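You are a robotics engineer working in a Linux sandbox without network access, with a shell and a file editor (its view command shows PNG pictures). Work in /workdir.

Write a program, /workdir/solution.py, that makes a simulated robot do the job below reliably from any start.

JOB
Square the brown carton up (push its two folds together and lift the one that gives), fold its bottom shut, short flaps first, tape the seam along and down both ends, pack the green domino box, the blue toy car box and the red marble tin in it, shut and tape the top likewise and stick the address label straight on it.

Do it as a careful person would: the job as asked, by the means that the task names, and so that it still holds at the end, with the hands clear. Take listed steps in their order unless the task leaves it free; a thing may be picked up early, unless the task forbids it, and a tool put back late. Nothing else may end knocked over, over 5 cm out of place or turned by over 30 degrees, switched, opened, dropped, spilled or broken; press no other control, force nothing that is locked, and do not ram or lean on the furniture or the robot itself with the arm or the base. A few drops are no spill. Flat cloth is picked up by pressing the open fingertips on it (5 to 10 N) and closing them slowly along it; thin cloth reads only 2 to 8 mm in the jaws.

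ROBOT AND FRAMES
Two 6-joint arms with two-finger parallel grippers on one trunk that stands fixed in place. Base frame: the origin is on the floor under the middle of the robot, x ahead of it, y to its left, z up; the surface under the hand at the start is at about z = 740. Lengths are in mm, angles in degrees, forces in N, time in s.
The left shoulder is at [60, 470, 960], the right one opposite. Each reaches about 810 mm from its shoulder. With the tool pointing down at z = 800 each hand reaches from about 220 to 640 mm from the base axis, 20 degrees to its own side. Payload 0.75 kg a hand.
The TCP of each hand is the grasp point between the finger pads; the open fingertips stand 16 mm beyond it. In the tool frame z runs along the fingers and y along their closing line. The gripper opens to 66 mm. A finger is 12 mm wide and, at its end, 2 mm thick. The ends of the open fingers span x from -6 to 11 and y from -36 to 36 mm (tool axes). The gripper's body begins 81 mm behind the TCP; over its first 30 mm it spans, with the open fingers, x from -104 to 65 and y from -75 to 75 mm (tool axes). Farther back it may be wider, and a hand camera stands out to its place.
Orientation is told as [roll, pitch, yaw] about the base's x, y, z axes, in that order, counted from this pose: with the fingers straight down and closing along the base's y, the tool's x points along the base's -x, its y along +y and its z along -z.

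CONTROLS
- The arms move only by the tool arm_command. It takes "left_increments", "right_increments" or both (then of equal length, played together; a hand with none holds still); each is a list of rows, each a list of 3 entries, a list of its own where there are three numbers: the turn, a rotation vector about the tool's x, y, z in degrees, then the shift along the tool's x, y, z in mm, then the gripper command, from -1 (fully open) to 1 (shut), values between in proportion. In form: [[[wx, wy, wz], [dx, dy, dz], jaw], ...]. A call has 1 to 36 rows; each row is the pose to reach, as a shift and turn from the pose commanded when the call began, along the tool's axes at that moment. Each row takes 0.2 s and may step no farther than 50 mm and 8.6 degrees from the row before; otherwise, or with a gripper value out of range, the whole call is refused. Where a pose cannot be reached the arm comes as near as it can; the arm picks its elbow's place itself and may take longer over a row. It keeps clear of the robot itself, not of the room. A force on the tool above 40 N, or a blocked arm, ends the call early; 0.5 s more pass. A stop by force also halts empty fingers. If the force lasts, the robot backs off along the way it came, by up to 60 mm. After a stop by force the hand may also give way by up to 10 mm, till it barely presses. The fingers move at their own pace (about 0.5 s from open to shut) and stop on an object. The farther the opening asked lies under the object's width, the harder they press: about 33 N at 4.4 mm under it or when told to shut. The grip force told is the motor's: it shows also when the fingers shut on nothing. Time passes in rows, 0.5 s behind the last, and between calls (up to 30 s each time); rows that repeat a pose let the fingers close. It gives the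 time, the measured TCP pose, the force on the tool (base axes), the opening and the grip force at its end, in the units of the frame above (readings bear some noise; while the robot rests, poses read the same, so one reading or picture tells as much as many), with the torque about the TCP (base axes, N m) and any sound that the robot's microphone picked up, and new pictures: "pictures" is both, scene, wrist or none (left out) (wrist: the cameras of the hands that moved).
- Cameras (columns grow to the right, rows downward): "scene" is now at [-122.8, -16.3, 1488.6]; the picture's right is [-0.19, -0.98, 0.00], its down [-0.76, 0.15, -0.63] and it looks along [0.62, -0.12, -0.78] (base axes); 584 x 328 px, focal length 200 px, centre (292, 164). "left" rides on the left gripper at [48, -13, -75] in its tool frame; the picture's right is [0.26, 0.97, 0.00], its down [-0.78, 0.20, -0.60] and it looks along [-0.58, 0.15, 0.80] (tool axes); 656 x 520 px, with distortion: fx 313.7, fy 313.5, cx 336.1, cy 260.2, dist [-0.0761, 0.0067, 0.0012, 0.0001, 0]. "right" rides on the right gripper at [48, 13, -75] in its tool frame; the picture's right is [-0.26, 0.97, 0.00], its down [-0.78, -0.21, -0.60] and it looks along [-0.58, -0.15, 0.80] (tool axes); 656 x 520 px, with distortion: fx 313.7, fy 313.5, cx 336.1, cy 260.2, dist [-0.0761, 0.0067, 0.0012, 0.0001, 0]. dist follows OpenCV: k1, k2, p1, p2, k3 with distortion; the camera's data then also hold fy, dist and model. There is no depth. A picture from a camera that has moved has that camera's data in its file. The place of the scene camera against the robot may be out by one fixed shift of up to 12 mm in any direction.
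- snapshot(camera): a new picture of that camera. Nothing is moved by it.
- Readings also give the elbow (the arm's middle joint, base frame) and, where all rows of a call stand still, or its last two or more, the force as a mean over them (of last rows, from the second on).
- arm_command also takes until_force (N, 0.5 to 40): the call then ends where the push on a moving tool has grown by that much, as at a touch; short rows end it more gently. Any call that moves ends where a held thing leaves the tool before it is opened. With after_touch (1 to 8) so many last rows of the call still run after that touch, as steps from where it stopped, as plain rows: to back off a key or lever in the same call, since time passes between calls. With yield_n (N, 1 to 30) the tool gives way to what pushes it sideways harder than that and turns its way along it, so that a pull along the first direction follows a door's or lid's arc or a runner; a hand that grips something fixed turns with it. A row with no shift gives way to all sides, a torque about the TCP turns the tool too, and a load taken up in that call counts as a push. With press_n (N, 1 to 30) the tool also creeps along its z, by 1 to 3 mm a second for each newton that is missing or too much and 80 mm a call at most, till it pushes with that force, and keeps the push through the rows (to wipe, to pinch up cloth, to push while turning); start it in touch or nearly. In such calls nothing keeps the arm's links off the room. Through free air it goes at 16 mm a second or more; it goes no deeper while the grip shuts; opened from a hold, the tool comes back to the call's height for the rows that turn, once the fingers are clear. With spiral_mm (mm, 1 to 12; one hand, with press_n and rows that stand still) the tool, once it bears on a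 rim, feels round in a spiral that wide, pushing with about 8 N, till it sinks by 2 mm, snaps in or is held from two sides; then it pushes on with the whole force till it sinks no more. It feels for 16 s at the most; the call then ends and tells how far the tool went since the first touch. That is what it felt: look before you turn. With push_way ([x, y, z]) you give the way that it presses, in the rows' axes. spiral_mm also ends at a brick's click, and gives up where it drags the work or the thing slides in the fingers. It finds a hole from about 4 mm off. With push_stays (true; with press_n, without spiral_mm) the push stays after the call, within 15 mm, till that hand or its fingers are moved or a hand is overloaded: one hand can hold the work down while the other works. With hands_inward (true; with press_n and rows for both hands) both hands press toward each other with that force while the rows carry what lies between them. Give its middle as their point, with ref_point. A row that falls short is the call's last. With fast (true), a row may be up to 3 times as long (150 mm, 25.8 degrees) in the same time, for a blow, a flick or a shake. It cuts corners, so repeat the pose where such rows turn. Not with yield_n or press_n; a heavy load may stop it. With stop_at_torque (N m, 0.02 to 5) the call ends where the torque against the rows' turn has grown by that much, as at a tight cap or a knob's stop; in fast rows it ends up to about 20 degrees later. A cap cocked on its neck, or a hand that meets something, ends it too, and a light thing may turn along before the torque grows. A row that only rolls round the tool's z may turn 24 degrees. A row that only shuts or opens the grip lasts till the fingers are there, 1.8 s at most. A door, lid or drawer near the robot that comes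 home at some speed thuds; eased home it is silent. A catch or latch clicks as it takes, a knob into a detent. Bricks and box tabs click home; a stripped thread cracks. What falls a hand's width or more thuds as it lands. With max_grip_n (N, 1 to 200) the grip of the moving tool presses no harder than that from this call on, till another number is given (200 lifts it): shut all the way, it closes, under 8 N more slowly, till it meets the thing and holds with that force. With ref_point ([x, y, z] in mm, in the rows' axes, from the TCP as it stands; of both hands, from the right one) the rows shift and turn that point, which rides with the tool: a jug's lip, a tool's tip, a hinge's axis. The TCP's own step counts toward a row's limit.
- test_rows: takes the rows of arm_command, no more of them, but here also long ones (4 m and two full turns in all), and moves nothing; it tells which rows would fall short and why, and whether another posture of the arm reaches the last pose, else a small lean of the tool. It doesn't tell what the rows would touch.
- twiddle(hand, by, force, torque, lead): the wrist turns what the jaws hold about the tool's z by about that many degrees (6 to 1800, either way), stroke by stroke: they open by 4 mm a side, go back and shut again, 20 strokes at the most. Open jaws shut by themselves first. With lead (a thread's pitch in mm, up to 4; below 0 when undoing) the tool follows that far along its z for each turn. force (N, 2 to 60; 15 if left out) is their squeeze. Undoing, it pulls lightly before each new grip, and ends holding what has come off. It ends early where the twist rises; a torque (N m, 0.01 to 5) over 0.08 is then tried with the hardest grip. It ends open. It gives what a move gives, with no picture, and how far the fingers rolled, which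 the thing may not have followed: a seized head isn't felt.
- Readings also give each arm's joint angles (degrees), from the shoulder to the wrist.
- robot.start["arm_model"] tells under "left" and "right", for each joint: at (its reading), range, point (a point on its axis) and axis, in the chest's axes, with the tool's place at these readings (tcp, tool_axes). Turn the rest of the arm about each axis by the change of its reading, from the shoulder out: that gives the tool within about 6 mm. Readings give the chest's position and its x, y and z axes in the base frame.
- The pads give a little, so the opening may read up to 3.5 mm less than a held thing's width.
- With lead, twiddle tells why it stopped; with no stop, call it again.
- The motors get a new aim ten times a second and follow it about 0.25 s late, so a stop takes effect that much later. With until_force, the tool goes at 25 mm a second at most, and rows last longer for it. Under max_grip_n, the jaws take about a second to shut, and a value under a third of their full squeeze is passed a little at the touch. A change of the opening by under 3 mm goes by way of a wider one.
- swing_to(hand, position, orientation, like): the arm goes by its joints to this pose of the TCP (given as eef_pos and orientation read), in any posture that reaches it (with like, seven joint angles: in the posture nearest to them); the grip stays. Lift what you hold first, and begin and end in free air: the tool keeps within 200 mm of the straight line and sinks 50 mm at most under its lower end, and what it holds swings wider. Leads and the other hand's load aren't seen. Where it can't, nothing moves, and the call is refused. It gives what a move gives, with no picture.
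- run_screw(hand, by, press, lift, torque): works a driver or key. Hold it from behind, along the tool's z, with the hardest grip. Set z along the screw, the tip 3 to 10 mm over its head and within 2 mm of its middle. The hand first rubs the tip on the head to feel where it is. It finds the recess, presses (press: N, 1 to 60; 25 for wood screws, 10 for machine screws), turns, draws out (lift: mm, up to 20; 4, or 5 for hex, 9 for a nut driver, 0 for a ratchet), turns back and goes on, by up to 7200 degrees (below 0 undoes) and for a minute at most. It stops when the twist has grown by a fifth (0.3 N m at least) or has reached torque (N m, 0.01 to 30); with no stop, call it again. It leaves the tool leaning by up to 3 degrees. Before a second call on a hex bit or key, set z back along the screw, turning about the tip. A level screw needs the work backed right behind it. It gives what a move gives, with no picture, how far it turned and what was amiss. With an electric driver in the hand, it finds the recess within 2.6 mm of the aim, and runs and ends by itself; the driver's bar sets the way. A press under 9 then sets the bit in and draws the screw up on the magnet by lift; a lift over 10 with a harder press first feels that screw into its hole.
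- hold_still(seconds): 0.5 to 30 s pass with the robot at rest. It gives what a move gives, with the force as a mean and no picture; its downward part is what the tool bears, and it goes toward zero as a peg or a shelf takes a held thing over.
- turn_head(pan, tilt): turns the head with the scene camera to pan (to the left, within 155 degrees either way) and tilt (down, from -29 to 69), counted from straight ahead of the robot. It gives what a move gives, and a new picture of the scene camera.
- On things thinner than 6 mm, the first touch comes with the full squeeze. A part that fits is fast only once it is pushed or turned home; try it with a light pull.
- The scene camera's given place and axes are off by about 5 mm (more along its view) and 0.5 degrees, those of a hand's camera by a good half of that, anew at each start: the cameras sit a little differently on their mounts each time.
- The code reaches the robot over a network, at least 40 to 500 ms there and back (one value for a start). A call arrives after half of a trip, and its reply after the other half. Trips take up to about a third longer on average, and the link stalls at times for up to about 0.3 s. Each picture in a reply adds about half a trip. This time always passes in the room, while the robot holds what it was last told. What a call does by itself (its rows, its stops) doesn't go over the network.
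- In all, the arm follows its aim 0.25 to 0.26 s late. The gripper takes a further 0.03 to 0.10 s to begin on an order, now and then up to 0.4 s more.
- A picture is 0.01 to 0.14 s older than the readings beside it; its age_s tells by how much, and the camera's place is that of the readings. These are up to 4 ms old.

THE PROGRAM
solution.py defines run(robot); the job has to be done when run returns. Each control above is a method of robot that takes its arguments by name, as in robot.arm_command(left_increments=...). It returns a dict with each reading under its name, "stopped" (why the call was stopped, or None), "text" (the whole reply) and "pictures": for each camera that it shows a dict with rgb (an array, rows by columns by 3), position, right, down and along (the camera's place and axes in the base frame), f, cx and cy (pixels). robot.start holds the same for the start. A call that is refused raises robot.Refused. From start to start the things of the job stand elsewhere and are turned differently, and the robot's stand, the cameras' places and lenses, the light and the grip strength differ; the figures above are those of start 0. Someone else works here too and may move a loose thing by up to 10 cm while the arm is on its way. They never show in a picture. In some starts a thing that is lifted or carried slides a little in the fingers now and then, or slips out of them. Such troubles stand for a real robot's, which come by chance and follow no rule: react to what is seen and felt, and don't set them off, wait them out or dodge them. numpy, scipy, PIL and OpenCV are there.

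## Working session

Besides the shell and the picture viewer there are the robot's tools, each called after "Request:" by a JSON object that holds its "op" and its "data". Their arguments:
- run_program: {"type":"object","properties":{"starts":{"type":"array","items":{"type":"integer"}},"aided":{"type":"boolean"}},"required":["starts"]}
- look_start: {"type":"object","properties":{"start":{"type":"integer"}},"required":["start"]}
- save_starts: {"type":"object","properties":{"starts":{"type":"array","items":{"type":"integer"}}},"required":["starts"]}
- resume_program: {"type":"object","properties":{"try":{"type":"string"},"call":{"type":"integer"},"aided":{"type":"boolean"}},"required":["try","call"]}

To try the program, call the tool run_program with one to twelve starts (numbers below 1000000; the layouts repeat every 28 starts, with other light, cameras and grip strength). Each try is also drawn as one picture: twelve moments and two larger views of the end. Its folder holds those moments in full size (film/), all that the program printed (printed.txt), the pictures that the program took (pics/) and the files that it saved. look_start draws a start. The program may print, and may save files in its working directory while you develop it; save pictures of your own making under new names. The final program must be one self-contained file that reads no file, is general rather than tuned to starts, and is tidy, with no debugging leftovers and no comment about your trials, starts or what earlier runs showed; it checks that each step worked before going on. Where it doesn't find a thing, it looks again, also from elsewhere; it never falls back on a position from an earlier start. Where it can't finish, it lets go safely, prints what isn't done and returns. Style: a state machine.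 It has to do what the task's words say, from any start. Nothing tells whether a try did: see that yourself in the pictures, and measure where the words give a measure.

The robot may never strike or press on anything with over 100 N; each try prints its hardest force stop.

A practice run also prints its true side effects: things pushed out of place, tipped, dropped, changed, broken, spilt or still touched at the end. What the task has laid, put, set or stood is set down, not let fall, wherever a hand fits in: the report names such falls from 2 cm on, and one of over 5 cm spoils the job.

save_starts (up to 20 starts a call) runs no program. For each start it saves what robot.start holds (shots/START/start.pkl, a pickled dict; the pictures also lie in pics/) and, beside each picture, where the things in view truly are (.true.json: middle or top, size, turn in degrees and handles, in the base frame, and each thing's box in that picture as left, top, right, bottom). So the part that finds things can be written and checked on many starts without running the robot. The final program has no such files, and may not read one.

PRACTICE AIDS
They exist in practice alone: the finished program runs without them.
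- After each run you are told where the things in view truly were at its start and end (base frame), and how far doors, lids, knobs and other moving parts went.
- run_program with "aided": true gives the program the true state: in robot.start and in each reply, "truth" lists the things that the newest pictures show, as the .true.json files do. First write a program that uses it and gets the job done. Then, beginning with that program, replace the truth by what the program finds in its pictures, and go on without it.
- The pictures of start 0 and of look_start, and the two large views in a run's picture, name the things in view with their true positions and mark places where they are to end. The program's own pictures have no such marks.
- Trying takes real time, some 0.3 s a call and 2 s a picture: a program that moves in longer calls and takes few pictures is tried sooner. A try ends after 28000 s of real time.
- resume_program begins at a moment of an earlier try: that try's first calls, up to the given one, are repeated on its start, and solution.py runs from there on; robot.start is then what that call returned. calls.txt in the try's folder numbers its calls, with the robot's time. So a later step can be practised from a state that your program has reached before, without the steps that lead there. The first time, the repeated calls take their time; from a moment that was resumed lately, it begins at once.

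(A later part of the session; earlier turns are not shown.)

Request:
{"op": "run_program", "data": {"starts": [2000,2011,2012,2013,2014,2015,2016,2017,2018,2019,2020], "aided": false}}

```text
start 2000: the program ran to its end; ended at 1435 s after 610 calls; force stops 0; side effects: none; picture: runs/115_start2000/film.png
truly, at the start (base frame, mm): brown carton middle [470.0, -27.0, 742.0], turned -74.0 degrees; green domino box middle [436.0, 154.0, 758.0], turned -171.0 degrees; brown carton inside top [427.0, -40.0, 828.0], turned -74.0 degrees; blue toy car box middle [429.0, 312.0, 760.0], turned -133.0 degrees; red marble tin middle [387.0, -405.0, 766.0], turned -72.0 degrees; address label middle [672.0, 203.0, 815.0], turned -75.0 degrees; brown carton front bottom flap middle [380.0, -53.0, 742.0], turned to 0.0 degrees (shut 90.0, open 0.0); brown carton back bottom flap middle [428.0, -217.0, 752.0], turned to 0.0 degrees (shut 90.0, open 0.0); brown carton left bottom flap middle [374.0, -19.0, 749.0], turned to 0.0 degrees (shut 90.0, open 0.0); brown carton back wall middle [518.0, -190.0, 752.0], turned to 178.0 degrees (shut 90.0, open 0.0); brown carton left wall middle [460.0, 7.0, 749.0], turned to 2.0 degrees (shut 90.0, open 0.0); brown carton front top flap middle [560.0, -1.0, 742.0], turned to 0.0 degrees (shut 90.0, open 0.0); brown carton left top flap middle [547.0, 32.0, 749.0], turned to 0.0 degrees (shut 90.0, open 0.0); brown carton back top flap middle [608.0, -164.0, 752.0], turned to 0.0 degrees (shut 90.0, open 0.0)
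truly, at the end (base frame, mm): brown carton middle [348.0, -150.0, 792.0], turned 139.0 degrees; address label middle [380.0, -104.0, 845.0], turned -132.0 degrees; red tape gun middle [483.0, -438.0, 769.0], turned 47.0 degrees; brown carton left top flap middle [461.0, -136.0, 838.0], turned to 91.4 degrees (shut 90.0, open 0.0); brown carton left wall middle [495.0, -163.0, 792.0], turned to 88.1 degrees (shut 90.0, open 0.0); brown carton front top flap middle [376.0, -117.0, 843.0], turned to 90.2 degrees (shut 90.0, open 0.0)
truly, parts that move: brown carton front bottom flap turns from 90 (shut) to 0 (open) degrees: 0 at the start, 0 to 90.6 on the way, 90 at the end; brown carton back bottom flap turns from 90 (shut) to 0 (open) degrees: 0 at the start, 0 to 90.5 on the way, 90 at the end; brown carton left bottom flap turns from 90 (shut) to 0 (open) degrees: 0 at the start, 0 to 158.6 on the way, 89.8 at the end; brown carton back wall turns from 90 (shut) to 0 (open) degrees: 178 at the start, 45 to 178 on the way, 91.9 at the end; brown carton left wall turns from 90 (shut) to 0 (open) degrees: 2 at the start, 2 to 135 on the way, 88.1 at the end; brown carton front top flap turns from 90 (shut) to 0 (open) degrees: 0 at the start, -1 to 90.4 on the way, 90.2 at the end; brown carton left top flap turns from 90 (shut) to 0 (open) degrees: 0 at the start, 0 to 159.8 on the way, 91.4 at the end; brown carton back top flap turns from 90 (shut) to 0 (open) degrees: 0 at the start, -3.3 to 90.3 on the way, 90 at the end
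tape: stopped in row 10 (right hand): the held thing left the tool; the commanded pose is now the measured one
fetch_gun: stopped in row 1 (right hand): the held thing left the tool; the commanded pose is now the measured one

start 2011: the program ran to its end; ended at 1127 s after 501 calls; force stops 0; side effects: none; picture: runs/115_start2011/film.png
truly, at the start (base frame, mm): brown carton middle [456.0, -55.0, 742.0], turned -96.0 degrees; green domino box middle [400.0, 150.0, 758.0], turned -3.0 degrees; brown carton inside top [411.0, -50.0, 828.0], turned -96.0 degrees; blue toy car box middle [379.0, 333.0, 760.0], turned 67.0 degrees; red marble tin middle [360.0, -420.0, 766.0], turned -90.0 degrees; address label middle [573.0, 190.0, 815.0], turned -90.0 degrees; brown carton back bottom flap middle [344.0, -214.0, 752.0], turned to 0.0 degrees (shut 90.0, open 0.0); brown carton front bottom flap middle [362.0, -45.0, 742.0], turned to 0.0 degrees (shut 90.0, open 0.0); brown carton left bottom flap middle [370.0, -10.0, 749.0], turned to 0.0 degrees (shut 90.0, open 0.0); brown carton back wall middle [437.0, -224.0, 752.0], turned to 178.0 degrees (shut 90.0, open 0.0); brown carton left wall middle [459.0, -20.0, 749.0], turned to 2.0 degrees (shut 90.0, open 0.0); brown carton back top flap middle [530.0, -234.0, 752.0], turned to 0.0 degrees (shut 90.0, open 0.0); brown carton front top flap middle [549.0, -66.0, 742.0], turned to 0.0 degrees (shut 90.0, open 0.0); brown carton left top flap middle [549.0, -30.0, 749.0], turned to 0.0 degrees (shut 90.0, open 0.0); label feeder middle [606.0, 190.0, 777.0], turned -90.0 degrees
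truly, at the end (base frame, mm): brown carton middle [325.0, -145.0, 792.0], turned 139.0 degrees; address label middle [362.0, -98.0, 845.0], turned -130.0 degrees; red tape gun middle [528.0, -467.0, 769.0], turned 10.0 degrees; brown carton left top flap middle [441.0, -130.0, 839.0], turned to 90.0 degrees (shut 90.0, open 0.0); brown carton left wall middle [474.0, -158.0, 792.0], turned to 89.8 degrees (shut 90.0, open 0.0); brown carton front top flap middle [353.0, -112.0, 843.0], turned to 90.2 degrees (shut 90.0, open 0.0); label feeder middle [606.0, 190.0, 777.0], turned -90.0 degrees
truly, parts that move: brown carton back bottom flap turns from 90 (shut) to 0 (open) degrees: 0 at the start, 0 to 90.7 on the way, 90 at the end; brown carton front bottom flap turns from 90 (shut) to 0 (open) degrees: 0 at the start, 0 to 90.8 on the way, 90.3 at the end; brown carton left bottom flap turns from 90 (shut) to 0 (open) degrees: 0 at the start, 0 to 152.9 on the way, 89.8 at the end; brown carton back wall turns from 90 (shut) to 0 (open) degrees: 178 at the start, 45 to 178 on the way, 90.2 at the end; brown carton left wall turns from 90 (shut) to 0 (open) degrees: 2 at the start, 2 to 135 on the way, 89.8 at the end; brown carton back top flap turns from 90 (shut) to 0 (open) degrees: 0 at the start, -3 to 90.3 on the way, 90 at the end; brown carton front top flap turns from 90 (shut) to 0 (open) degrees: 0 at the start, -0.3 to 90.3 on the way, 90.2 at the end; brown carton left top flap turns from 90 (shut) to 0 (open) degrees: 0 at the start, 0 to 157.3 on the way, 90 at the end

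start 2012: the program ran to its end; ended at 1160 s after 517 calls; force stops 0; side effects: none; picture: runs/115_start2012/film.png
truly, at the start (base frame, mm): brown carton middle [410.0, -173.0, 742.0], turned -78.0 degrees; green domino box middle [337.0, 189.0, 758.0], turned 91.0 degrees; brown carton inside top [366.0, -182.0, 828.0], turned -78.0 degrees; blue toy car box middle [245.0, 227.0, 760.0], turned -74.0 degrees; red marble tin middle [249.0, -373.0, 766.0], turned -83.0 degrees; address label middle [481.0, 166.0, 815.0], turned -106.0 degrees; label feeder middle [513.0, 156.0, 777.0], turned -106.0 degrees; brown carton back wall middle [444.0, -340.0, 752.0], turned to 178.0 degrees (shut 90.0, open 0.0); brown carton back bottom flap middle [352.0, -358.0, 752.0], turned to 0.0 degrees (shut 90.0, open 0.0); brown carton front bottom flap middle [318.0, -192.0, 742.0], turned to 0.0 degrees (shut 90.0, open 0.0); brown carton left wall middle [403.0, -139.0, 749.0], turned to 2.0 degrees (shut 90.0, open 0.0); brown carton left bottom flap middle [315.0, -157.0, 749.0], turned to 0.0 degrees (shut 90.0, open 0.0); brown carton back top flap middle [536.0, -321.0, 752.0], turned to 0.0 degrees (shut 90.0, open 0.0); brown carton front top flap middle [502.0, -154.0, 742.0], turned to 0.0 degrees (shut 90.0, open 0.0); brown carton left top flap middle [491.0, -121.0, 749.0], turned to 0.0 degrees (shut 90.0, open 0.0); red tape gun middle [509.0, -516.0, 769.0], turned -8.0 degrees
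truly, at the end (base frame, mm): brown carton middle [330.0, -144.0, 792.0], turned 139.0 degrees; address label middle [368.0, -98.0, 845.0], turned -131.0 degrees; red tape gun middle [517.0, -512.0, 769.0], turned -2.0 degrees; brown carton left top flap middle [445.0, -130.0, 839.0], turned to 90.0 degrees (shut 90.0, open 0.0); brown carton left wall middle [478.0, -158.0, 792.0], turned to 89.0 degrees (shut 90.0, open 0.0); brown carton front top flap middle [359.0, -112.0, 843.0], turned to 90.2 degrees (shut 90.0, open 0.0); label feeder middle [513.0, 156.0, 777.0], turned -106.0 degrees
truly, parts that move: brown carton back wall turns from 90 (shut) to 0 (open) degrees: 178 at the start, 45 to 178 on the way, 91 at the end; brown carton back bottom flap turns from 90 (shut) to 0 (open) degrees: 0 at the start, 0 to 90.6 on the way, 90 at the end; brown carton front bottom flap turns from 90 (shut) to 0 (open) degrees: 0 at the start, 0 to 90.8 on the way, 90.2 at the end; brown carton left wall turns from 90 (shut) to 0 (open) degrees: 2 at the start, 2 to 135 on the way, 89 at the end; brown carton left bottom flap turns from 90 (shut) to 0 (open) degrees: 0 at the start, 0 to 153.8 on the way, 89.8 at the end; brown carton back top flap turns from 90 (shut) to 0 (open) degrees: 0 at the start, -2.6 to 90.3 on the way, 90 at the end; brown carton front top flap turns from 90 (shut) to 0 (open) degrees: 0 at the start, -0.6 to 90.3 on the way, 90.2 at the end; brown carton left top flap turns from 90 (shut) to 0 (open) degrees: 0 at the start, 0 to 159.1 on the way, 90 at the end

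start 2013: the program ran to its end; ended at 1226 s after 489 calls; force stops 0; side effects: none; picture: runs/115_start2013/film.png
truly, at the start (base frame, mm): green domino box middle [492.0, 203.0, 758.0], turned 16.0 degrees; brown carton inside top [460.0, -45.0, 828.0], turned -90.0 degrees; blue toy car box middle [572.0, 318.0, 760.0], turned 139.0 degrees; red marble tin middle [410.0, -420.0, 766.0], turned -90.0 degrees; address label middle [623.0, 190.0, 815.0], turned -90.0 degrees; brown carton back bottom flap middle [411.0, -215.0, 752.0], turned to 0.0 degrees (shut 90.0, open 0.0); brown carton front bottom flap middle [411.0, -45.0, 742.0], turned to 0.0 degrees (shut 90.0, open 0.0); brown carton left bottom flap middle [415.0, -10.0, 749.0], turned to 0.0 degrees (shut 90.0, open 0.0); brown carton back wall middle [505.0, -215.0, 752.0], turned to 178.0 degrees (shut 90.0, open 0.0); brown carton left wall middle [505.0, -10.0, 749.0], turned to 2.0 degrees (shut 90.0, open 0.0); brown carton back top flap middle [599.0, -215.0, 752.0], turned to 0.0 degrees (shut 90.0, open 0.0); brown carton front top flap middle [599.0, -45.0, 742.0], turned to 0.0 degrees (shut 90.0, open 0.0); brown carton left top flap middle [595.0, -10.0, 749.0], turned to 0.0 degrees (shut 90.0, open 0.0)
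truly, at the end (base frame, mm): brown carton middle [352.0, -146.0, 792.0], turned 138.0 degrees; address label middle [388.0, -99.0, 845.0], turned -132.0 degrees; red tape gun middle [575.0, -463.0, 769.0], turned 11.0 degrees; brown carton left top flap middle [468.0, -134.0, 836.0], turned to 94.0 degrees (shut 90.0, open 0.0); brown carton left wall middle [500.0, -162.0, 792.0], turned to 89.2 degrees (shut 90.0, open 0.0); brown carton front top flap middle [381.0, -114.0, 843.0], turned to 90.3 degrees (shut 90.0, open 0.0); label feeder middle [656.0, 190.0, 777.0], turned -90.0 degrees
truly, parts that move: brown carton back bottom flap turns from 90 (shut) to 0 (open) degrees: 0 at the start, 0 to 90.7 on the way, 90 at the end; brown carton front bottom flap turns from 90 (shut) to 0 (open) degrees: 0 at the start, 0 to 90.9 on the way, 90.2 at the end; brown carton left bottom flap turns from 90 (shut) to 0 (open) degrees: 0 at the start, 0 to 157.4 on the way, 89.8 at the end; brown carton back wall turns from 90 (shut) to 0 (open) degrees: 178 at the start, 45 to 178 on the way, 90.8 at the end; brown carton left wall turns from 90 (shut) to 0 (open) degrees: 2 at the start, 2 to 135 on the way, 89.2 at the end; brown carton back top flap turns from 90 (shut) to 0 (open) degrees: 0 at the start, -2.4 to 90.3 on the way, 90 at the end; brown carton front top flap turns from 90 (shut) to 0 (open) degrees: 0 at the start, -0.6 to 90.5 on the way, 90.3 at the end; brown carton left top flap turns from 90 (shut) to 0 (open) degrees: 0 at the start, 0 to 160.3 on the way, 94 at the end

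start 2014: the program ran to its end; ended at 1168 s after 497 calls; force stops 0; side effects: none; picture: runs/115_start2014/film.png
truly, at the start (base frame, mm): brown carton middle [505.0, -45.0, 742.0], turned -90.0 degrees; green domino box middle [504.0, 132.0, 758.0], turned -176.0 degrees; brown carton inside top [460.0, -45.0, 828.0], turned -90.0 degrees; blue toy car box middle [551.0, 321.0, 760.0], turned -130.0 degrees; red marble tin middle [410.0, -420.0, 766.0], turned -90.0 degrees; address label middle [623.0, 190.0, 815.0], turned -90.0 degrees; brown carton back bottom flap middle [411.0, -215.0, 752.0], turned to 0.0 degrees (shut 90.0, open 0.0); brown carton front bottom flap middle [411.0, -45.0, 742.0], turned to 0.0 degrees (shut 90.0, open 0.0); brown carton left bottom flap middle [415.0, -10.0, 749.0], turned to 0.0 degrees (shut 90.0, open 0.0); brown carton back wall middle [505.0, -215.0, 752.0], turned to 178.0 degrees (shut 90.0, open 0.0); brown carton left wall middle [505.0, -10.0, 749.0], turned to 2.0 degrees (shut 90.0, open 0.0); brown carton back top flap middle [599.0, -215.0, 752.0], turned to 0.0 degrees (shut 90.0, open 0.0); brown carton left top flap middle [595.0, -10.0, 749.0], turned to 0.0 degrees (shut 90.0, open 0.0); brown carton front top flap middle [599.0, -45.0, 742.0], turned to 0.0 degrees (shut 90.0, open 0.0); label feeder middle [656.0, 190.0, 777.0], turned -90.0 degrees
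truly, at the end (base frame, mm): brown carton middle [359.0, -144.0, 792.0], turned 141.0 degrees; address label middle [394.0, -95.0, 845.0], turned -129.0 degrees; red tape gun middle [572.0, -464.0, 769.0], turned 10.0 degrees; brown carton left top flap middle [474.0, -126.0, 839.0], turned to 90.0 degrees (shut 90.0, open 0.0); brown carton left wall middle [508.0, -154.0, 792.0], turned to 89.8 degrees (shut 90.0, open 0.0); brown carton front top flap middle [386.0, -110.0, 843.0], turned to 90.2 degrees (shut 90.0, open 0.0)
truly, parts that move: brown carton back bottom flap turns from 90 (shut) to 0 (open) degrees: 0 at the start, 0 to 90.6 on the way, 90 at the end; brown carton front bottom flap turns from 90 (shut) to 0 (open) degrees: 0 at the start, 0 to 90.6 on the way, 90.2 at the end; brown carton left bottom flap turns from 90 (shut) to 0 (open) degrees: 0 at the start, 0 to 155.9 on the way, 89.8 at the end; brown carton back wall turns from 90 (shut) to 0 (open) degrees: 178 at the start, 45 to 178 on the way, 90.2 at the end; brown carton left wall turns from 90 (shut) to 0 (open) degrees: 2 at the start, 2 to 135 on the way, 89.8 at the end; brown carton back top flap turns from 90 (shut) to 0 (open) degrees: 0 at the start, -3.5 to 90.3 on the way, 90 at the end; brown carton left top flap turns from 90 (shut) to 0 (open) degrees: 0 at the start, 0 to 158.2 on the way, 90 at the end; brown carton front top flap turns from 90 (shut) to 0 (open) degrees: 0 at the start, -0.2 to 90.3 on the way, 90.2 at the end

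start 2015: the program ran to its end; ended at 1240 s after 500 calls; force stops 0; side effects: none; picture: runs/115_start2015/film.png
truly, at the start (base frame, mm): brown carton middle [499.0, -114.0, 742.0], turned -92.0 degrees; green domino box middle [513.0, 105.0, 758.0], turned -180.0 degrees; brown carton inside top [454.0, -112.0, 828.0], turned -92.0 degrees; blue toy car box middle [533.0, 242.0, 760.0], turned 91.0 degrees; red marble tin middle [353.0, -465.0, 766.0], turned -23.0 degrees; address label middle [623.0, 140.0, 815.0], turned -90.0 degrees; brown carton left bottom flap middle [410.0, -75.0, 749.0], turned to 0.0 degrees (shut 90.0, open 0.0); brown carton front bottom flap middle [405.0, -110.0, 742.0], turned to 0.0 degrees (shut 90.0, open 0.0); brown carton back bottom flap middle [399.0, -280.0, 752.0], turned to 0.0 degrees (shut 90.0, open 0.0); brown carton left wall middle [500.0, -78.0, 749.0], turned to 2.0 degrees (shut 90.0, open 0.0); brown carton back wall middle [492.0, -283.0, 752.0], turned to 178.0 degrees (shut 90.0, open 0.0); brown carton left top flap middle [590.0, -82.0, 749.0], turned to 0.0 degrees (shut 90.0, open 0.0); label feeder middle [656.0, 140.0, 777.0], turned -90.0 degrees; brown carton front top flap middle [592.0, -117.0, 742.0], turned to 0.0 degrees (shut 90.0, open 0.0); brown carton back top flap middle [586.0, -287.0, 752.0], turned to 0.0 degrees (shut 90.0, open 0.0)
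truly, at the end (base frame, mm): brown carton middle [357.0, -143.0, 792.0], turned 138.0 degrees; address label middle [393.0, -94.0, 845.0], turned -131.0 degrees; red tape gun middle [573.0, -514.0, 769.0], turned 10.0 degrees; brown carton left top flap middle [470.0, -130.0, 837.0], turned to 93.1 degrees (shut 90.0, open 0.0); brown carton left wall middle [504.0, -157.0, 792.0], turned to 87.7 degrees (shut 90.0, open 0.0); brown carton front top flap middle [386.0, -111.0, 843.0], turned to 90.2 degrees (shut 90.0, open 0.0)
truly, parts that move: brown carton left bottom flap turns from 90 (shut) to 0 (open) degrees: 0 at the start, 0 to 161.4 on the way, 89.8 at the end; brown carton front bottom flap turns from 90 (shut) to 0 (open) degrees: 0 at the start, 0 to 90.5 on the way, 90.2 at the end; brown carton back bottom flap turns from 90 (shut) to 0 (open) degrees: 0 at the start, 0 to 90.6 on the way, 90 at the end; brown carton left wall turns from 90 (shut) to 0 (open) degrees: 2 at the start, 2 to 135 on the way, 87.7 at the end; brown carton back wall turns from 90 (shut) to 0 (open) degrees: 178 at the start, 45 to 178 on the way, 92.3 at the end; brown carton left top flap turns from 90 (shut) to 0 (open) degrees: 0 at the start, 0 to 162 on the way, 93.1 at the end; brown carton front top flap turns from 90 (shut) to 0 (open) degrees: 0 at the start, 0 to 90.4 on the way, 90.2 at the end; brown carton back top flap turns from 90 (shut) to 0 (open) degrees: 0 at the start, -3.8 to 90.3 on the way, 90 at the end

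start 2016: the program ran to its end; ended at 1146 s after 484 calls; force stops 0; side effects: none; picture: runs/115_start2016/film.png
truly, at the start (base frame, mm): brown carton middle [419.0, -63.0, 742.0], turned -74.0 degrees; green domino box middle [451.0, 163.0, 758.0], turned 131.0 degrees; brown carton inside top [376.0, -76.0, 828.0], turned -74.0 degrees; blue toy car box middle [504.0, 304.0, 760.0], turned 11.0 degrees; red marble tin middle [321.0, -396.0, 766.0], turned -101.0 degrees; address label middle [606.0, 181.0, 815.0], turned -103.0 degrees; brown carton back bottom flap middle [377.0, -253.0, 752.0], turned to 0.0 degrees (shut 90.0, open 0.0); brown carton back wall middle [467.0, -226.0, 752.0], turned to 178.0 degrees (shut 90.0, open 0.0); brown carton front bottom flap middle [329.0, -90.0, 742.0], turned to 0.0 degrees (shut 90.0, open 0.0); brown carton left wall middle [409.0, -30.0, 749.0], turned to 2.0 degrees (shut 90.0, open 0.0); brown carton left bottom flap middle [323.0, -55.0, 749.0], turned to 0.0 degrees (shut 90.0, open 0.0); brown carton back top flap middle [557.0, -200.0, 752.0], turned to 0.0 degrees (shut 90.0, open 0.0); brown carton left top flap middle [496.0, -4.0, 749.0], turned to 0.0 degrees (shut 90.0, open 0.0); brown carton front top flap middle [509.0, -37.0, 742.0], turned to 0.0 degrees (shut 90.0, open 0.0); label feeder middle [638.0, 174.0, 777.0], turned -103.0 degrees; red tape gun middle [549.0, -453.0, 769.0], turned -7.0 degrees
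truly, at the end (base frame, mm): brown carton middle [332.0, -145.0, 792.0], turned 139.0 degrees; address label middle [368.0, -98.0, 845.0], turned -131.0 degrees; red tape gun middle [554.0, -446.0, 769.0], turned 5.0 degrees; brown carton left top flap middle [446.0, -130.0, 838.0], turned to 91.2 degrees (shut 90.0, open 0.0); brown carton left wall middle [479.0, -157.0, 792.0], turned to 88.0 degrees (shut 90.0, open 0.0); brown carton front top flap middle [361.0, -112.0, 843.0], turned to 90.2 degrees (shut 90.0, open 0.0)
truly, parts that move: brown carton back bottom flap turns from 90 (shut) to 0 (open) degrees: 0 at the start, 0 to 90.4 on the way, 90 at the end; brown carton back wall turns from 90 (shut) to 0 (open) degrees: 178 at the start, 45 to 178 on the way, 92 at the end; brown carton front bottom flap turns from 90 (shut) to 0 (open) degrees: 0 at the start, 0 to 90.5 on the way, 90 at the end; brown carton left wall turns from 90 (shut) to 0 (open) degrees: 2 at the start, 2 to 135 on the way, 88 at the end; brown carton left bottom flap turns from 90 (shut) to 0 (open) degrees: 0 at the start, 0 to 162.1 on the way, 89.8 at the end; brown carton back top flap turns from 90 (shut) to 0 (open) degrees: 0 at the start, -2.5 to 90.3 on the way, 90 at the end; brown carton left top flap turns from 90 (shut) to 0 (open) degrees: 0 at the start, 0 to 159.1 on the way, 91.2 at the end; brown carton front top flap turns from 90 (shut) to 0 (open) degrees: 0 at the start, -0.1 to 90.3 on the way, 90.2 at the end

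start 2017: the program ran to its end; ended at 1205 s after 484 calls; force stops 0; side effects: none; picture: runs/115_start2017/film.png
truly, at the start (base frame, mm): brown carton middle [505.0, -45.0, 742.0], turned -90.0 degrees; green domino box middle [450.0, 150.0, 758.0], turned -3.0 degrees; brown carton inside top [460.0, -45.0, 828.0], turned -90.0 degrees; blue toy car box middle [471.0, 270.0, 760.0], turned -179.0 degrees; red marble tin middle [410.0, -420.0, 766.0], turned -90.0 degrees; address label middle [623.0, 190.0, 815.0], turned -90.0 degrees; brown carton back bottom flap middle [411.0, -215.0, 752.0], turned to 0.0 degrees (shut 90.0, open 0.0); brown carton front bottom flap middle [411.0, -45.0, 742.0], turned to 0.0 degrees (shut 90.0, open 0.0); brown carton left bottom flap middle [415.0, -10.0, 749.0], turned to 0.0 degrees (shut 90.0, open 0.0); brown carton back wall middle [505.0, -215.0, 752.0], turned to 178.0 degrees (shut 90.0, open 0.0); brown carton left wall middle [505.0, -10.0, 749.0], turned to 2.0 degrees (shut 90.0, open 0.0); brown carton back top flap middle [599.0, -215.0, 752.0], turned to 0.0 degrees (shut 90.0, open 0.0); brown carton left top flap middle [595.0, -10.0, 749.0], turned to 0.0 degrees (shut 90.0, open 0.0); brown carton front top flap middle [599.0, -45.0, 742.0], turned to 0.0 degrees (shut 90.0, open 0.0); label feeder middle [656.0, 190.0, 777.0], turned -90.0 degrees
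truly, at the end (base frame, mm): brown carton middle [356.0, -149.0, 792.0], turned 139.0 degrees; address label middle [392.0, -104.0, 845.0], turned -131.0 degrees; red tape gun middle [576.0, -462.0, 769.0], turned 11.0 degrees; brown carton left top flap middle [472.0, -135.0, 839.0], turned to 90.0 degrees (shut 90.0, open 0.0); brown carton left wall middle [505.0, -163.0, 792.0], turned to 89.9 degrees (shut 90.0, open 0.0); brown carton front top flap middle [384.0, -116.0, 843.0], turned to 90.2 degrees (shut 90.0, open 0.0)
truly, parts that move: brown carton back bottom flap turns from 90 (shut) to 0 (open) degrees: 0 at the start, 0 to 90.6 on the way, 90 at the end; brown carton front bottom flap turns from 90 (shut) to 0 (open) degrees: 0 at the start, 0 to 90.8 on the way, 90.2 at the end; brown carton left bottom flap turns from 90 (shut) to 0 (open) degrees: 0 at the start, 0 to 153.6 on the way, 89.8 at the end; brown carton back wall turns from 90 (shut) to 0 (open) degrees: 178 at the start, 45 to 178 on the way, 90.1 at the end; brown carton left wall turns from 90 (shut) to 0 (open) degrees: 2 at the start, 2 to 135 on the way, 89.9 at the end; brown carton back top flap turns from 90 (shut) to 0 (open) degrees: 0 at the start, -3 to 90.3 on the way, 90 at the end; brown carton left top flap turns from 90 (shut) to 0 (open) degrees: 0 at the start, 0 to 158.5 on the way, 90 at the end; brown carton front top flap turns from 90 (shut) to 0 (open) degrees: 0 at the start, -0.4 to 90.3 on the way, 90.2 at the end

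start 2018: the program ran to its end; ended at 1254 s after 513 calls; force stops 0; side effects: none; picture: runs/115_start2018/film.png
truly, at the start (base frame, mm): brown carton middle [471.0, -91.0, 742.0], turned -100.0 degrees; green domino box middle [453.0, 155.0, 758.0], turned -131.0 degrees; brown carton inside top [427.0, -83.0, 828.0], turned -100.0 degrees; blue toy car box middle [424.0, 312.0, 760.0], turned -47.0 degrees; red marble tin middle [330.0, -479.0, 766.0], turned 57.0 degrees; address label middle [619.0, 177.0, 815.0], turned -74.0 degrees; brown carton back bottom flap middle [348.0, -242.0, 752.0], turned to 0.0 degrees (shut 90.0, open 0.0); brown carton back wall middle [441.0, -258.0, 752.0], turned to 178.0 degrees (shut 90.0, open 0.0); brown carton front bottom flap middle [379.0, -75.0, 742.0], turned to 0.0 degrees (shut 90.0, open 0.0); brown carton left bottom flap middle [389.0, -41.0, 749.0], turned to 0.0 degrees (shut 90.0, open 0.0); brown carton back top flap middle [533.0, -275.0, 752.0], turned to 0.0 degrees (shut 90.0, open 0.0); brown carton left wall middle [477.0, -57.0, 749.0], turned to 2.0 degrees (shut 90.0, open 0.0); brown carton front top flap middle [563.0, -108.0, 742.0], turned to 0.0 degrees (shut 90.0, open 0.0); brown carton left top flap middle [566.0, -73.0, 749.0], turned to 0.0 degrees (shut 90.0, open 0.0); red tape gun middle [573.0, -455.0, 769.0], turned 23.0 degrees
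truly, at the end (base frame, mm): brown carton middle [328.0, -144.0, 792.0], turned 138.0 degrees; address label middle [367.0, -98.0, 845.0], turned -131.0 degrees; red tape gun middle [582.0, -453.0, 769.0], turned 23.0 degrees; brown carton left top flap middle [443.0, -131.0, 839.0], turned to 90.0 degrees (shut 90.0, open 0.0); brown carton left wall middle [476.0, -159.0, 792.0], turned to 88.8 degrees (shut 90.0, open 0.0); brown carton front top flap middle [357.0, -112.0, 843.0], turned to 90.2 degrees (shut 90.0, open 0.0); label feeder middle [651.0, 187.0, 777.0], turned -74.0 degrees
truly, parts that move: brown carton back bottom flap turns from 90 (shut) to 0 (open) degrees: 0 at the start, 0 to 90.6 on the way, 90 at the end; brown carton back wall turns from 90 (shut) to 0 (open) degrees: 178 at the start, 45 to 178 on the way, 91.2 at the end; brown carton front bottom flap turns from 90 (shut) to 0 (open) degrees: 0 at the start, 0 to 90.6 on the way, 90.2 at the end; brown carton left bottom flap turns from 90 (shut) to 0 (open) degrees: 0 at the start, 0 to 162.4 on the way, 89.8 at the end; brown carton back top flap turns from 90 (shut) to 0 (open) degrees: 0 at the start, -2.5 to 90.3 on the way, 90 at the end; brown carton left wall turns from 90 (shut) to 0 (open) degrees: 2 at the start, 2 to 135 on the way, 88.8 at the end; brown carton front top flap turns from 90 (shut) to 0 (open) degrees: 0 at the start, 0 to 90.3 on the way, 90.2 at the end; brown carton left top flap turns from 90 (shut) to 0 (open) degrees: 0 at the start, 0 to 159.3 on the way, 90 at the end

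start 2019: the program ran to its end; ended at 1313 s after 495 calls; force stops 0; side effects: none; picture: runs/115_start2019/film.png
truly, at the start (base frame, mm): brown carton middle [428.0, -24.0, 742.0], turned -80.0 degrees; green domino box middle [480.0, 151.0, 758.0], turned -5.0 degrees; brown carton inside top [384.0, -32.0, 828.0], turned -80.0 degrees; blue toy car box middle [446.0, 323.0, 760.0], turned 109.0 degrees; red marble tin middle [402.0, -407.0, 766.0], turned -79.0 degrees; address label middle [624.0, 171.0, 815.0], turned -98.0 degrees; brown carton left wall middle [422.0, 10.0, 749.0], turned to 2.0 degrees (shut 90.0, open 0.0); brown carton left bottom flap middle [333.0, -5.0, 749.0], turned to 0.0 degrees (shut 90.0, open 0.0); brown carton back bottom flap middle [365.0, -208.0, 752.0], turned to 0.0 degrees (shut 90.0, open 0.0); brown carton front bottom flap middle [335.0, -40.0, 742.0], turned to 0.0 degrees (shut 90.0, open 0.0); brown carton left top flap middle [510.0, 26.0, 749.0], turned to 0.0 degrees (shut 90.0, open 0.0); brown carton back wall middle [457.0, -192.0, 752.0], turned to 178.0 degrees (shut 90.0, open 0.0); label feeder middle [656.0, 167.0, 777.0], turned -98.0 degrees; brown carton front top flap middle [520.0, -8.0, 742.0], turned to 0.0 degrees (shut 90.0, open 0.0); brown carton back top flap middle [550.0, -175.0, 752.0], turned to 0.0 degrees (shut 90.0, open 0.0)
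truly, at the end (base frame, mm): brown carton middle [361.0, -143.0, 792.0], turned 139.0 degrees; address label middle [396.0, -95.0, 845.0], turned -131.0 degrees; red tape gun middle [632.0, -418.0, 769.0], turned 17.0 degrees; brown carton left top flap middle [476.0, -129.0, 839.0], turned to 89.9 degrees (shut 90.0, open 0.0); brown carton left wall middle [509.0, -156.0, 792.0], turned to 88.7 degrees (shut 90.0, open 0.0); brown carton front top flap middle [390.0, -110.0, 843.0], turned to 90.2 degrees (shut 90.0, open 0.0)
truly, parts that move: brown carton left wall turns from 90 (shut) to 0 (open) degrees: 2 at the start, 2 to 135 on the way, 88.7 at the end; brown carton left bottom flap turns from 90 (shut) to 0 (open) degrees: 0 at the start, 0 to 149.2 on the way, 89.8 at the end; brown carton back bottom flap turns from 90 (shut) to 0 (open) degrees: 0 at the start, 0 to 90.4 on the way, 90 at the end; brown carton front bottom flap turns from 90 (shut) to 0 (open) degrees: 0 at the start, 0 to 90.6 on the way, 90.2 at the end; brown carton left top flap turns from 90 (shut) to 0 (open) degrees: 0 at the start, 0 to 159.8 on the way, 89.9 at the end; brown carton back wall turns from 90 (shut) to 0 (open) degrees: 178 at the start, 45 to 178 on the way, 91.3 at the end; brown carton front top flap turns from 90 (shut) to 0 (open) degrees: 0 at the start, -0.5 to 90.3 on the way, 90.2 at the end; brown carton back top flap turns from 90 (shut) to 0 (open) degrees: 0 at the start, -4.3 to 90.3 on the way, 90 at the end

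start 2020: the program ran to its end; ended at 1455 s after 567 calls; force stops 0; side effects: none; picture: runs/115_start2020/film.png
truly, at the start (base frame, mm): brown carton middle [505.0, -45.0, 742.0], turned -90.0 degrees; green domino box middle [498.0, 168.0, 758.0], turned -170.0 degrees; brown carton inside top [460.0, -45.0, 828.0], turned -90.0 degrees; blue toy car box middle [498.0, 311.0, 760.0], turned 17.0 degrees; red marble tin middle [410.0, -420.0, 766.0], turned -90.0 degrees; address label middle [623.0, 190.0, 815.0], turned -90.0 degrees; brown carton back bottom flap middle [411.0, -215.0, 752.0], turned to 0.0 degrees (shut 90.0, open 0.0); brown carton back wall middle [505.0, -215.0, 752.0], turned to 178.0 degrees (shut 90.0, open 0.0); brown carton front bottom flap middle [411.0, -45.0, 742.0], turned to 0.0 degrees (shut 90.0, open 0.0); brown carton left bottom flap middle [415.0, -10.0, 749.0], turned to 0.0 degrees (shut 90.0, open 0.0); brown carton back top flap middle [599.0, -215.0, 752.0], turned to 0.0 degrees (shut 90.0, open 0.0); brown carton left wall middle [505.0, -10.0, 749.0], turned to 2.0 degrees (shut 90.0, open 0.0); brown carton front top flap middle [599.0, -45.0, 742.0], turned to 0.0 degrees (shut 90.0, open 0.0); brown carton left top flap middle [595.0, -10.0, 749.0], turned to 0.0 degrees (shut 90.0, open 0.0); red tape gun middle [569.0, -466.0, 769.0], turned 10.0 degrees; label feeder middle [656.0, 190.0, 777.0], turned -90.0 degrees
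truly, at the end (base frame, mm): brown carton middle [333.0, -118.0, 792.0], turned 140.0 degrees; green domino box middle [336.0, -65.0, 765.0], turned 141.0 degrees; red marble tin middle [353.0, 46.0, 773.0], turned -122.0 degrees; address label middle [623.0, 190.0, 815.0], turned -90.0 degrees; brown carton back top flap middle [421.0, -10.0, 869.0], turned to 52.5 degrees (shut 90.0, open 0.0); brown carton front top flap middle [355.0, -91.0, 869.0], turned to 53.1 degrees (shut 90.0, open 0.0); brown carton right top flap middle [328.0, 0.0, 841.0], turned to 87.9 degrees (shut 90.0, open 0.0); brown carton left top flap middle [448.0, -102.0, 841.0], turned to 87.9 degrees (shut 90.0, open 0.0); brown carton right wall middle [295.0, 28.0, 792.0], turned to 89.4 degrees (shut 90.0, open 0.0); brown carton back wall middle [443.0, 16.0, 792.0], turned to 90.6 degrees (shut 90.0, open 0.0); brown carton left wall middle [481.0, -129.0, 792.0], turned to 89.4 degrees (shut 90.0, open 0.0); brown carton left bottom flap middle [448.0, -102.0, 745.0], turned to 89.8 degrees (shut 90.0, open 0.0); label feeder middle [656.0, 190.0, 777.0], turned -90.0 degrees
truly, parts that move: brown carton back bottom flap turns from 90 (shut) to 0 (open) degrees: 0 at the start, 0 to 90.5 on the way, 90 at the end; brown carton back wall turns from 90 (shut) to 0 (open) degrees: 178 at the start, 45 to 178 on the way, 90.6 at the end; brown carton front bottom flap turns from 90 (shut) to 0 (open) degrees: 0 at the start, 0 to 90.7 on the way, 90.2 at the end; brown carton left bottom flap turns from 90 (shut) to 0 (open) degrees: 0 at the start, 0 to 157.6 on the way, 89.8 at the end; brown carton back top flap turns from 90 (shut) to 0 (open) degrees: 0 at the start, -3.6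 to 90.3 on the way, 52.5 at the end; brown carton left wall turns from 90 (shut) to 0 (open) degrees: 2 at the start, 2 to 135 on the way, 89.4 at the end; brown carton front top flap turns from 90 (shut) to 0 (open) degrees: 0 at the start, -1.1 to 90.3 on the way, 53.1 at the end; brown carton left top flap turns from 90 (shut) to 0 (open) degrees: 0 at the start, 0 to 157.4 on the way, 87.9 at the end
tape: stopped in row 22 (right hand): the held thing left the tool; the commanded pose is now the measured one
fetch_gun: the right hand cannot reach [ 815. -506.  759.]
fetch_gun: the right hand cannot reach [ 816. -506.  759.]
fetch_gun: the right hand cannot reach [ 816. -506.  759.]
fetch_gun: the right hand cannot reach [ 818. -505.  759.]
fetch_gun: the right hand cannot reach [ 815. -506.  759.]
Not done: shutting and taping its top, sticking the label on
```

```bash
cd /workdir; md5sum solution.py dev/final_115.py; timeout 40 python3 tools/fv.py 115 2000 2011 2012 2013 2014; cp view/a.png view/a1.png; timeout 40 python3 tools/fv.py 115 2015 2016 2017 2018 2019; cp view/a.png view/a2.png
```

```text
62cc4fef0e849eadac4288f919f2d3ae  solution.py
62cc4fef0e849eadac4288f919f2d3ae  dev/final_115.py
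```

View /workdir/view/a1.png

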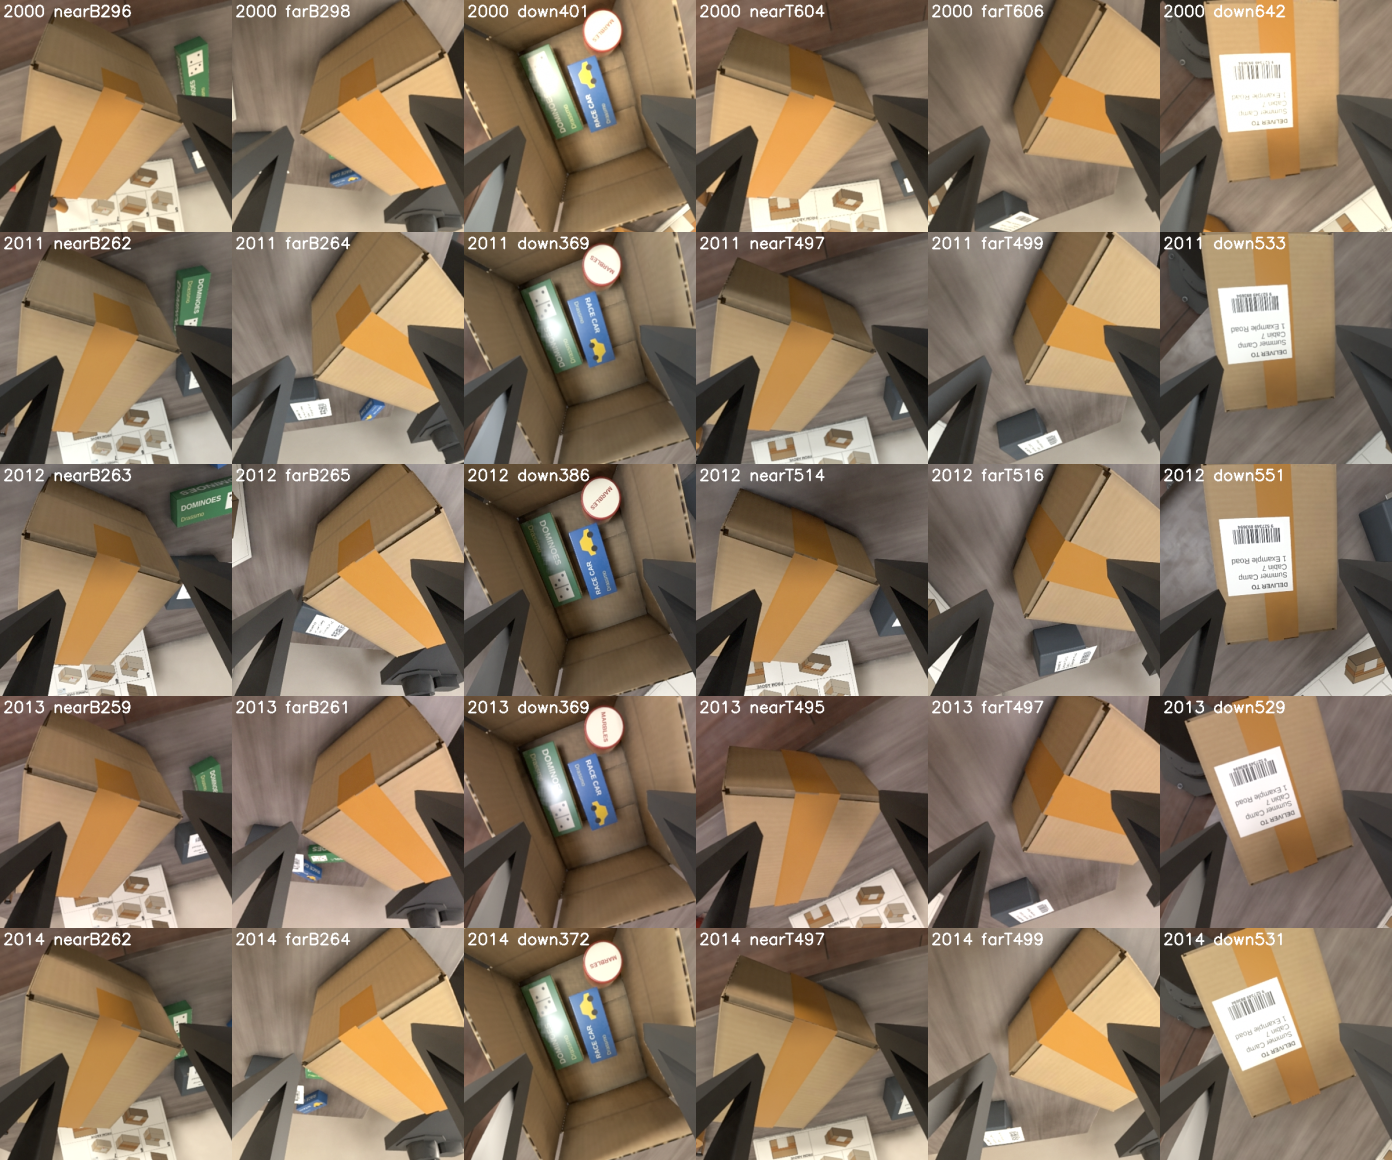

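View /workdir/view/a2.png

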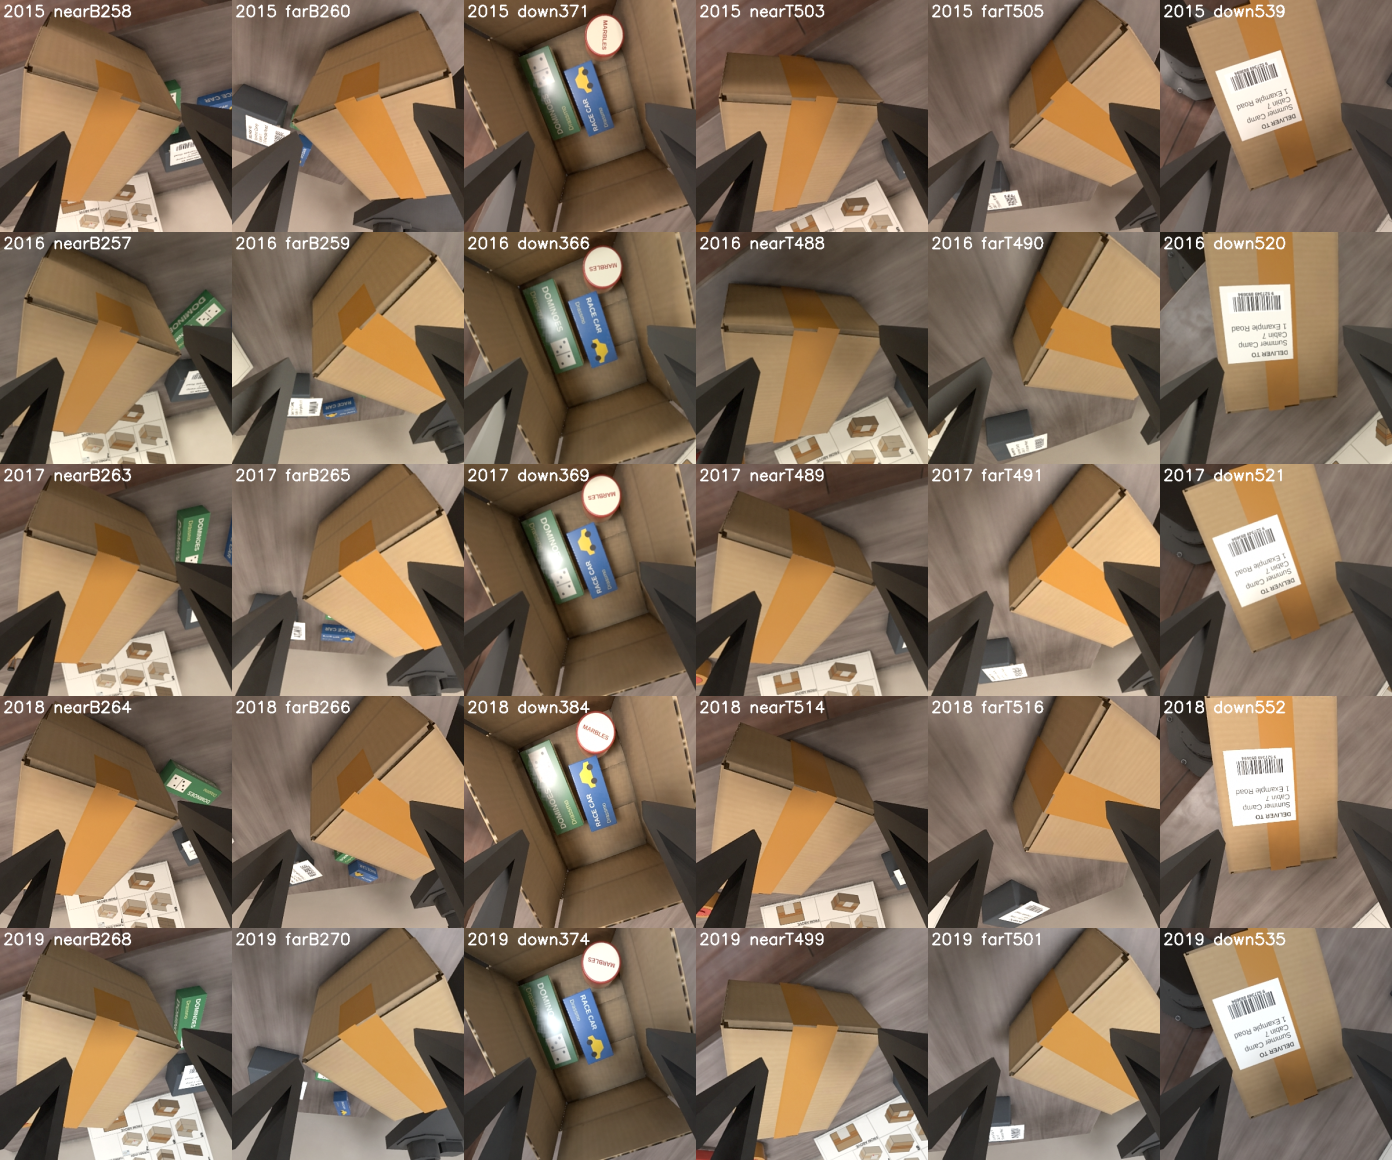

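View /workdir/runs/115_start2020/film.png

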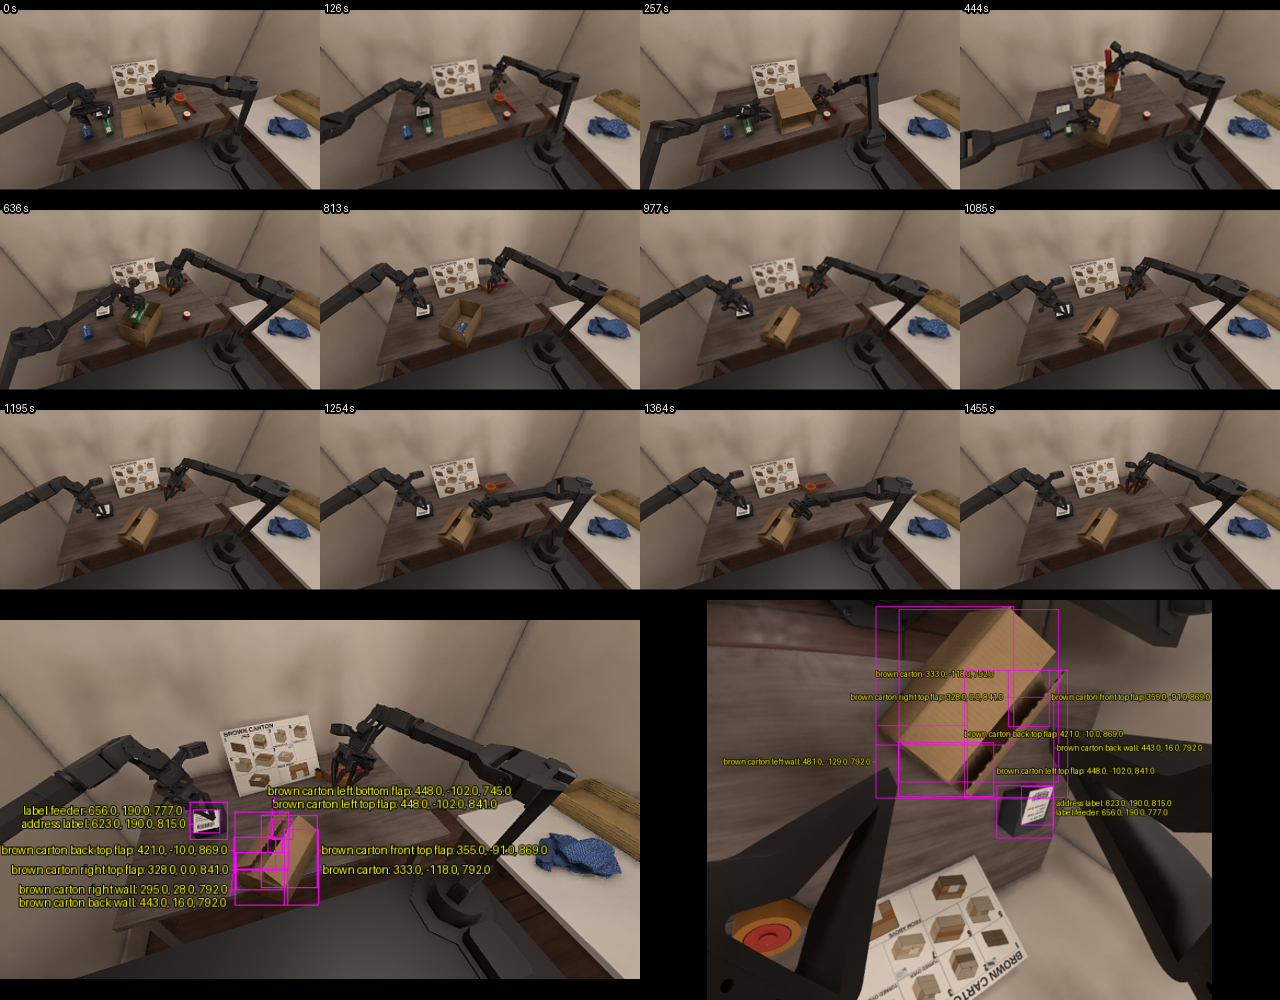

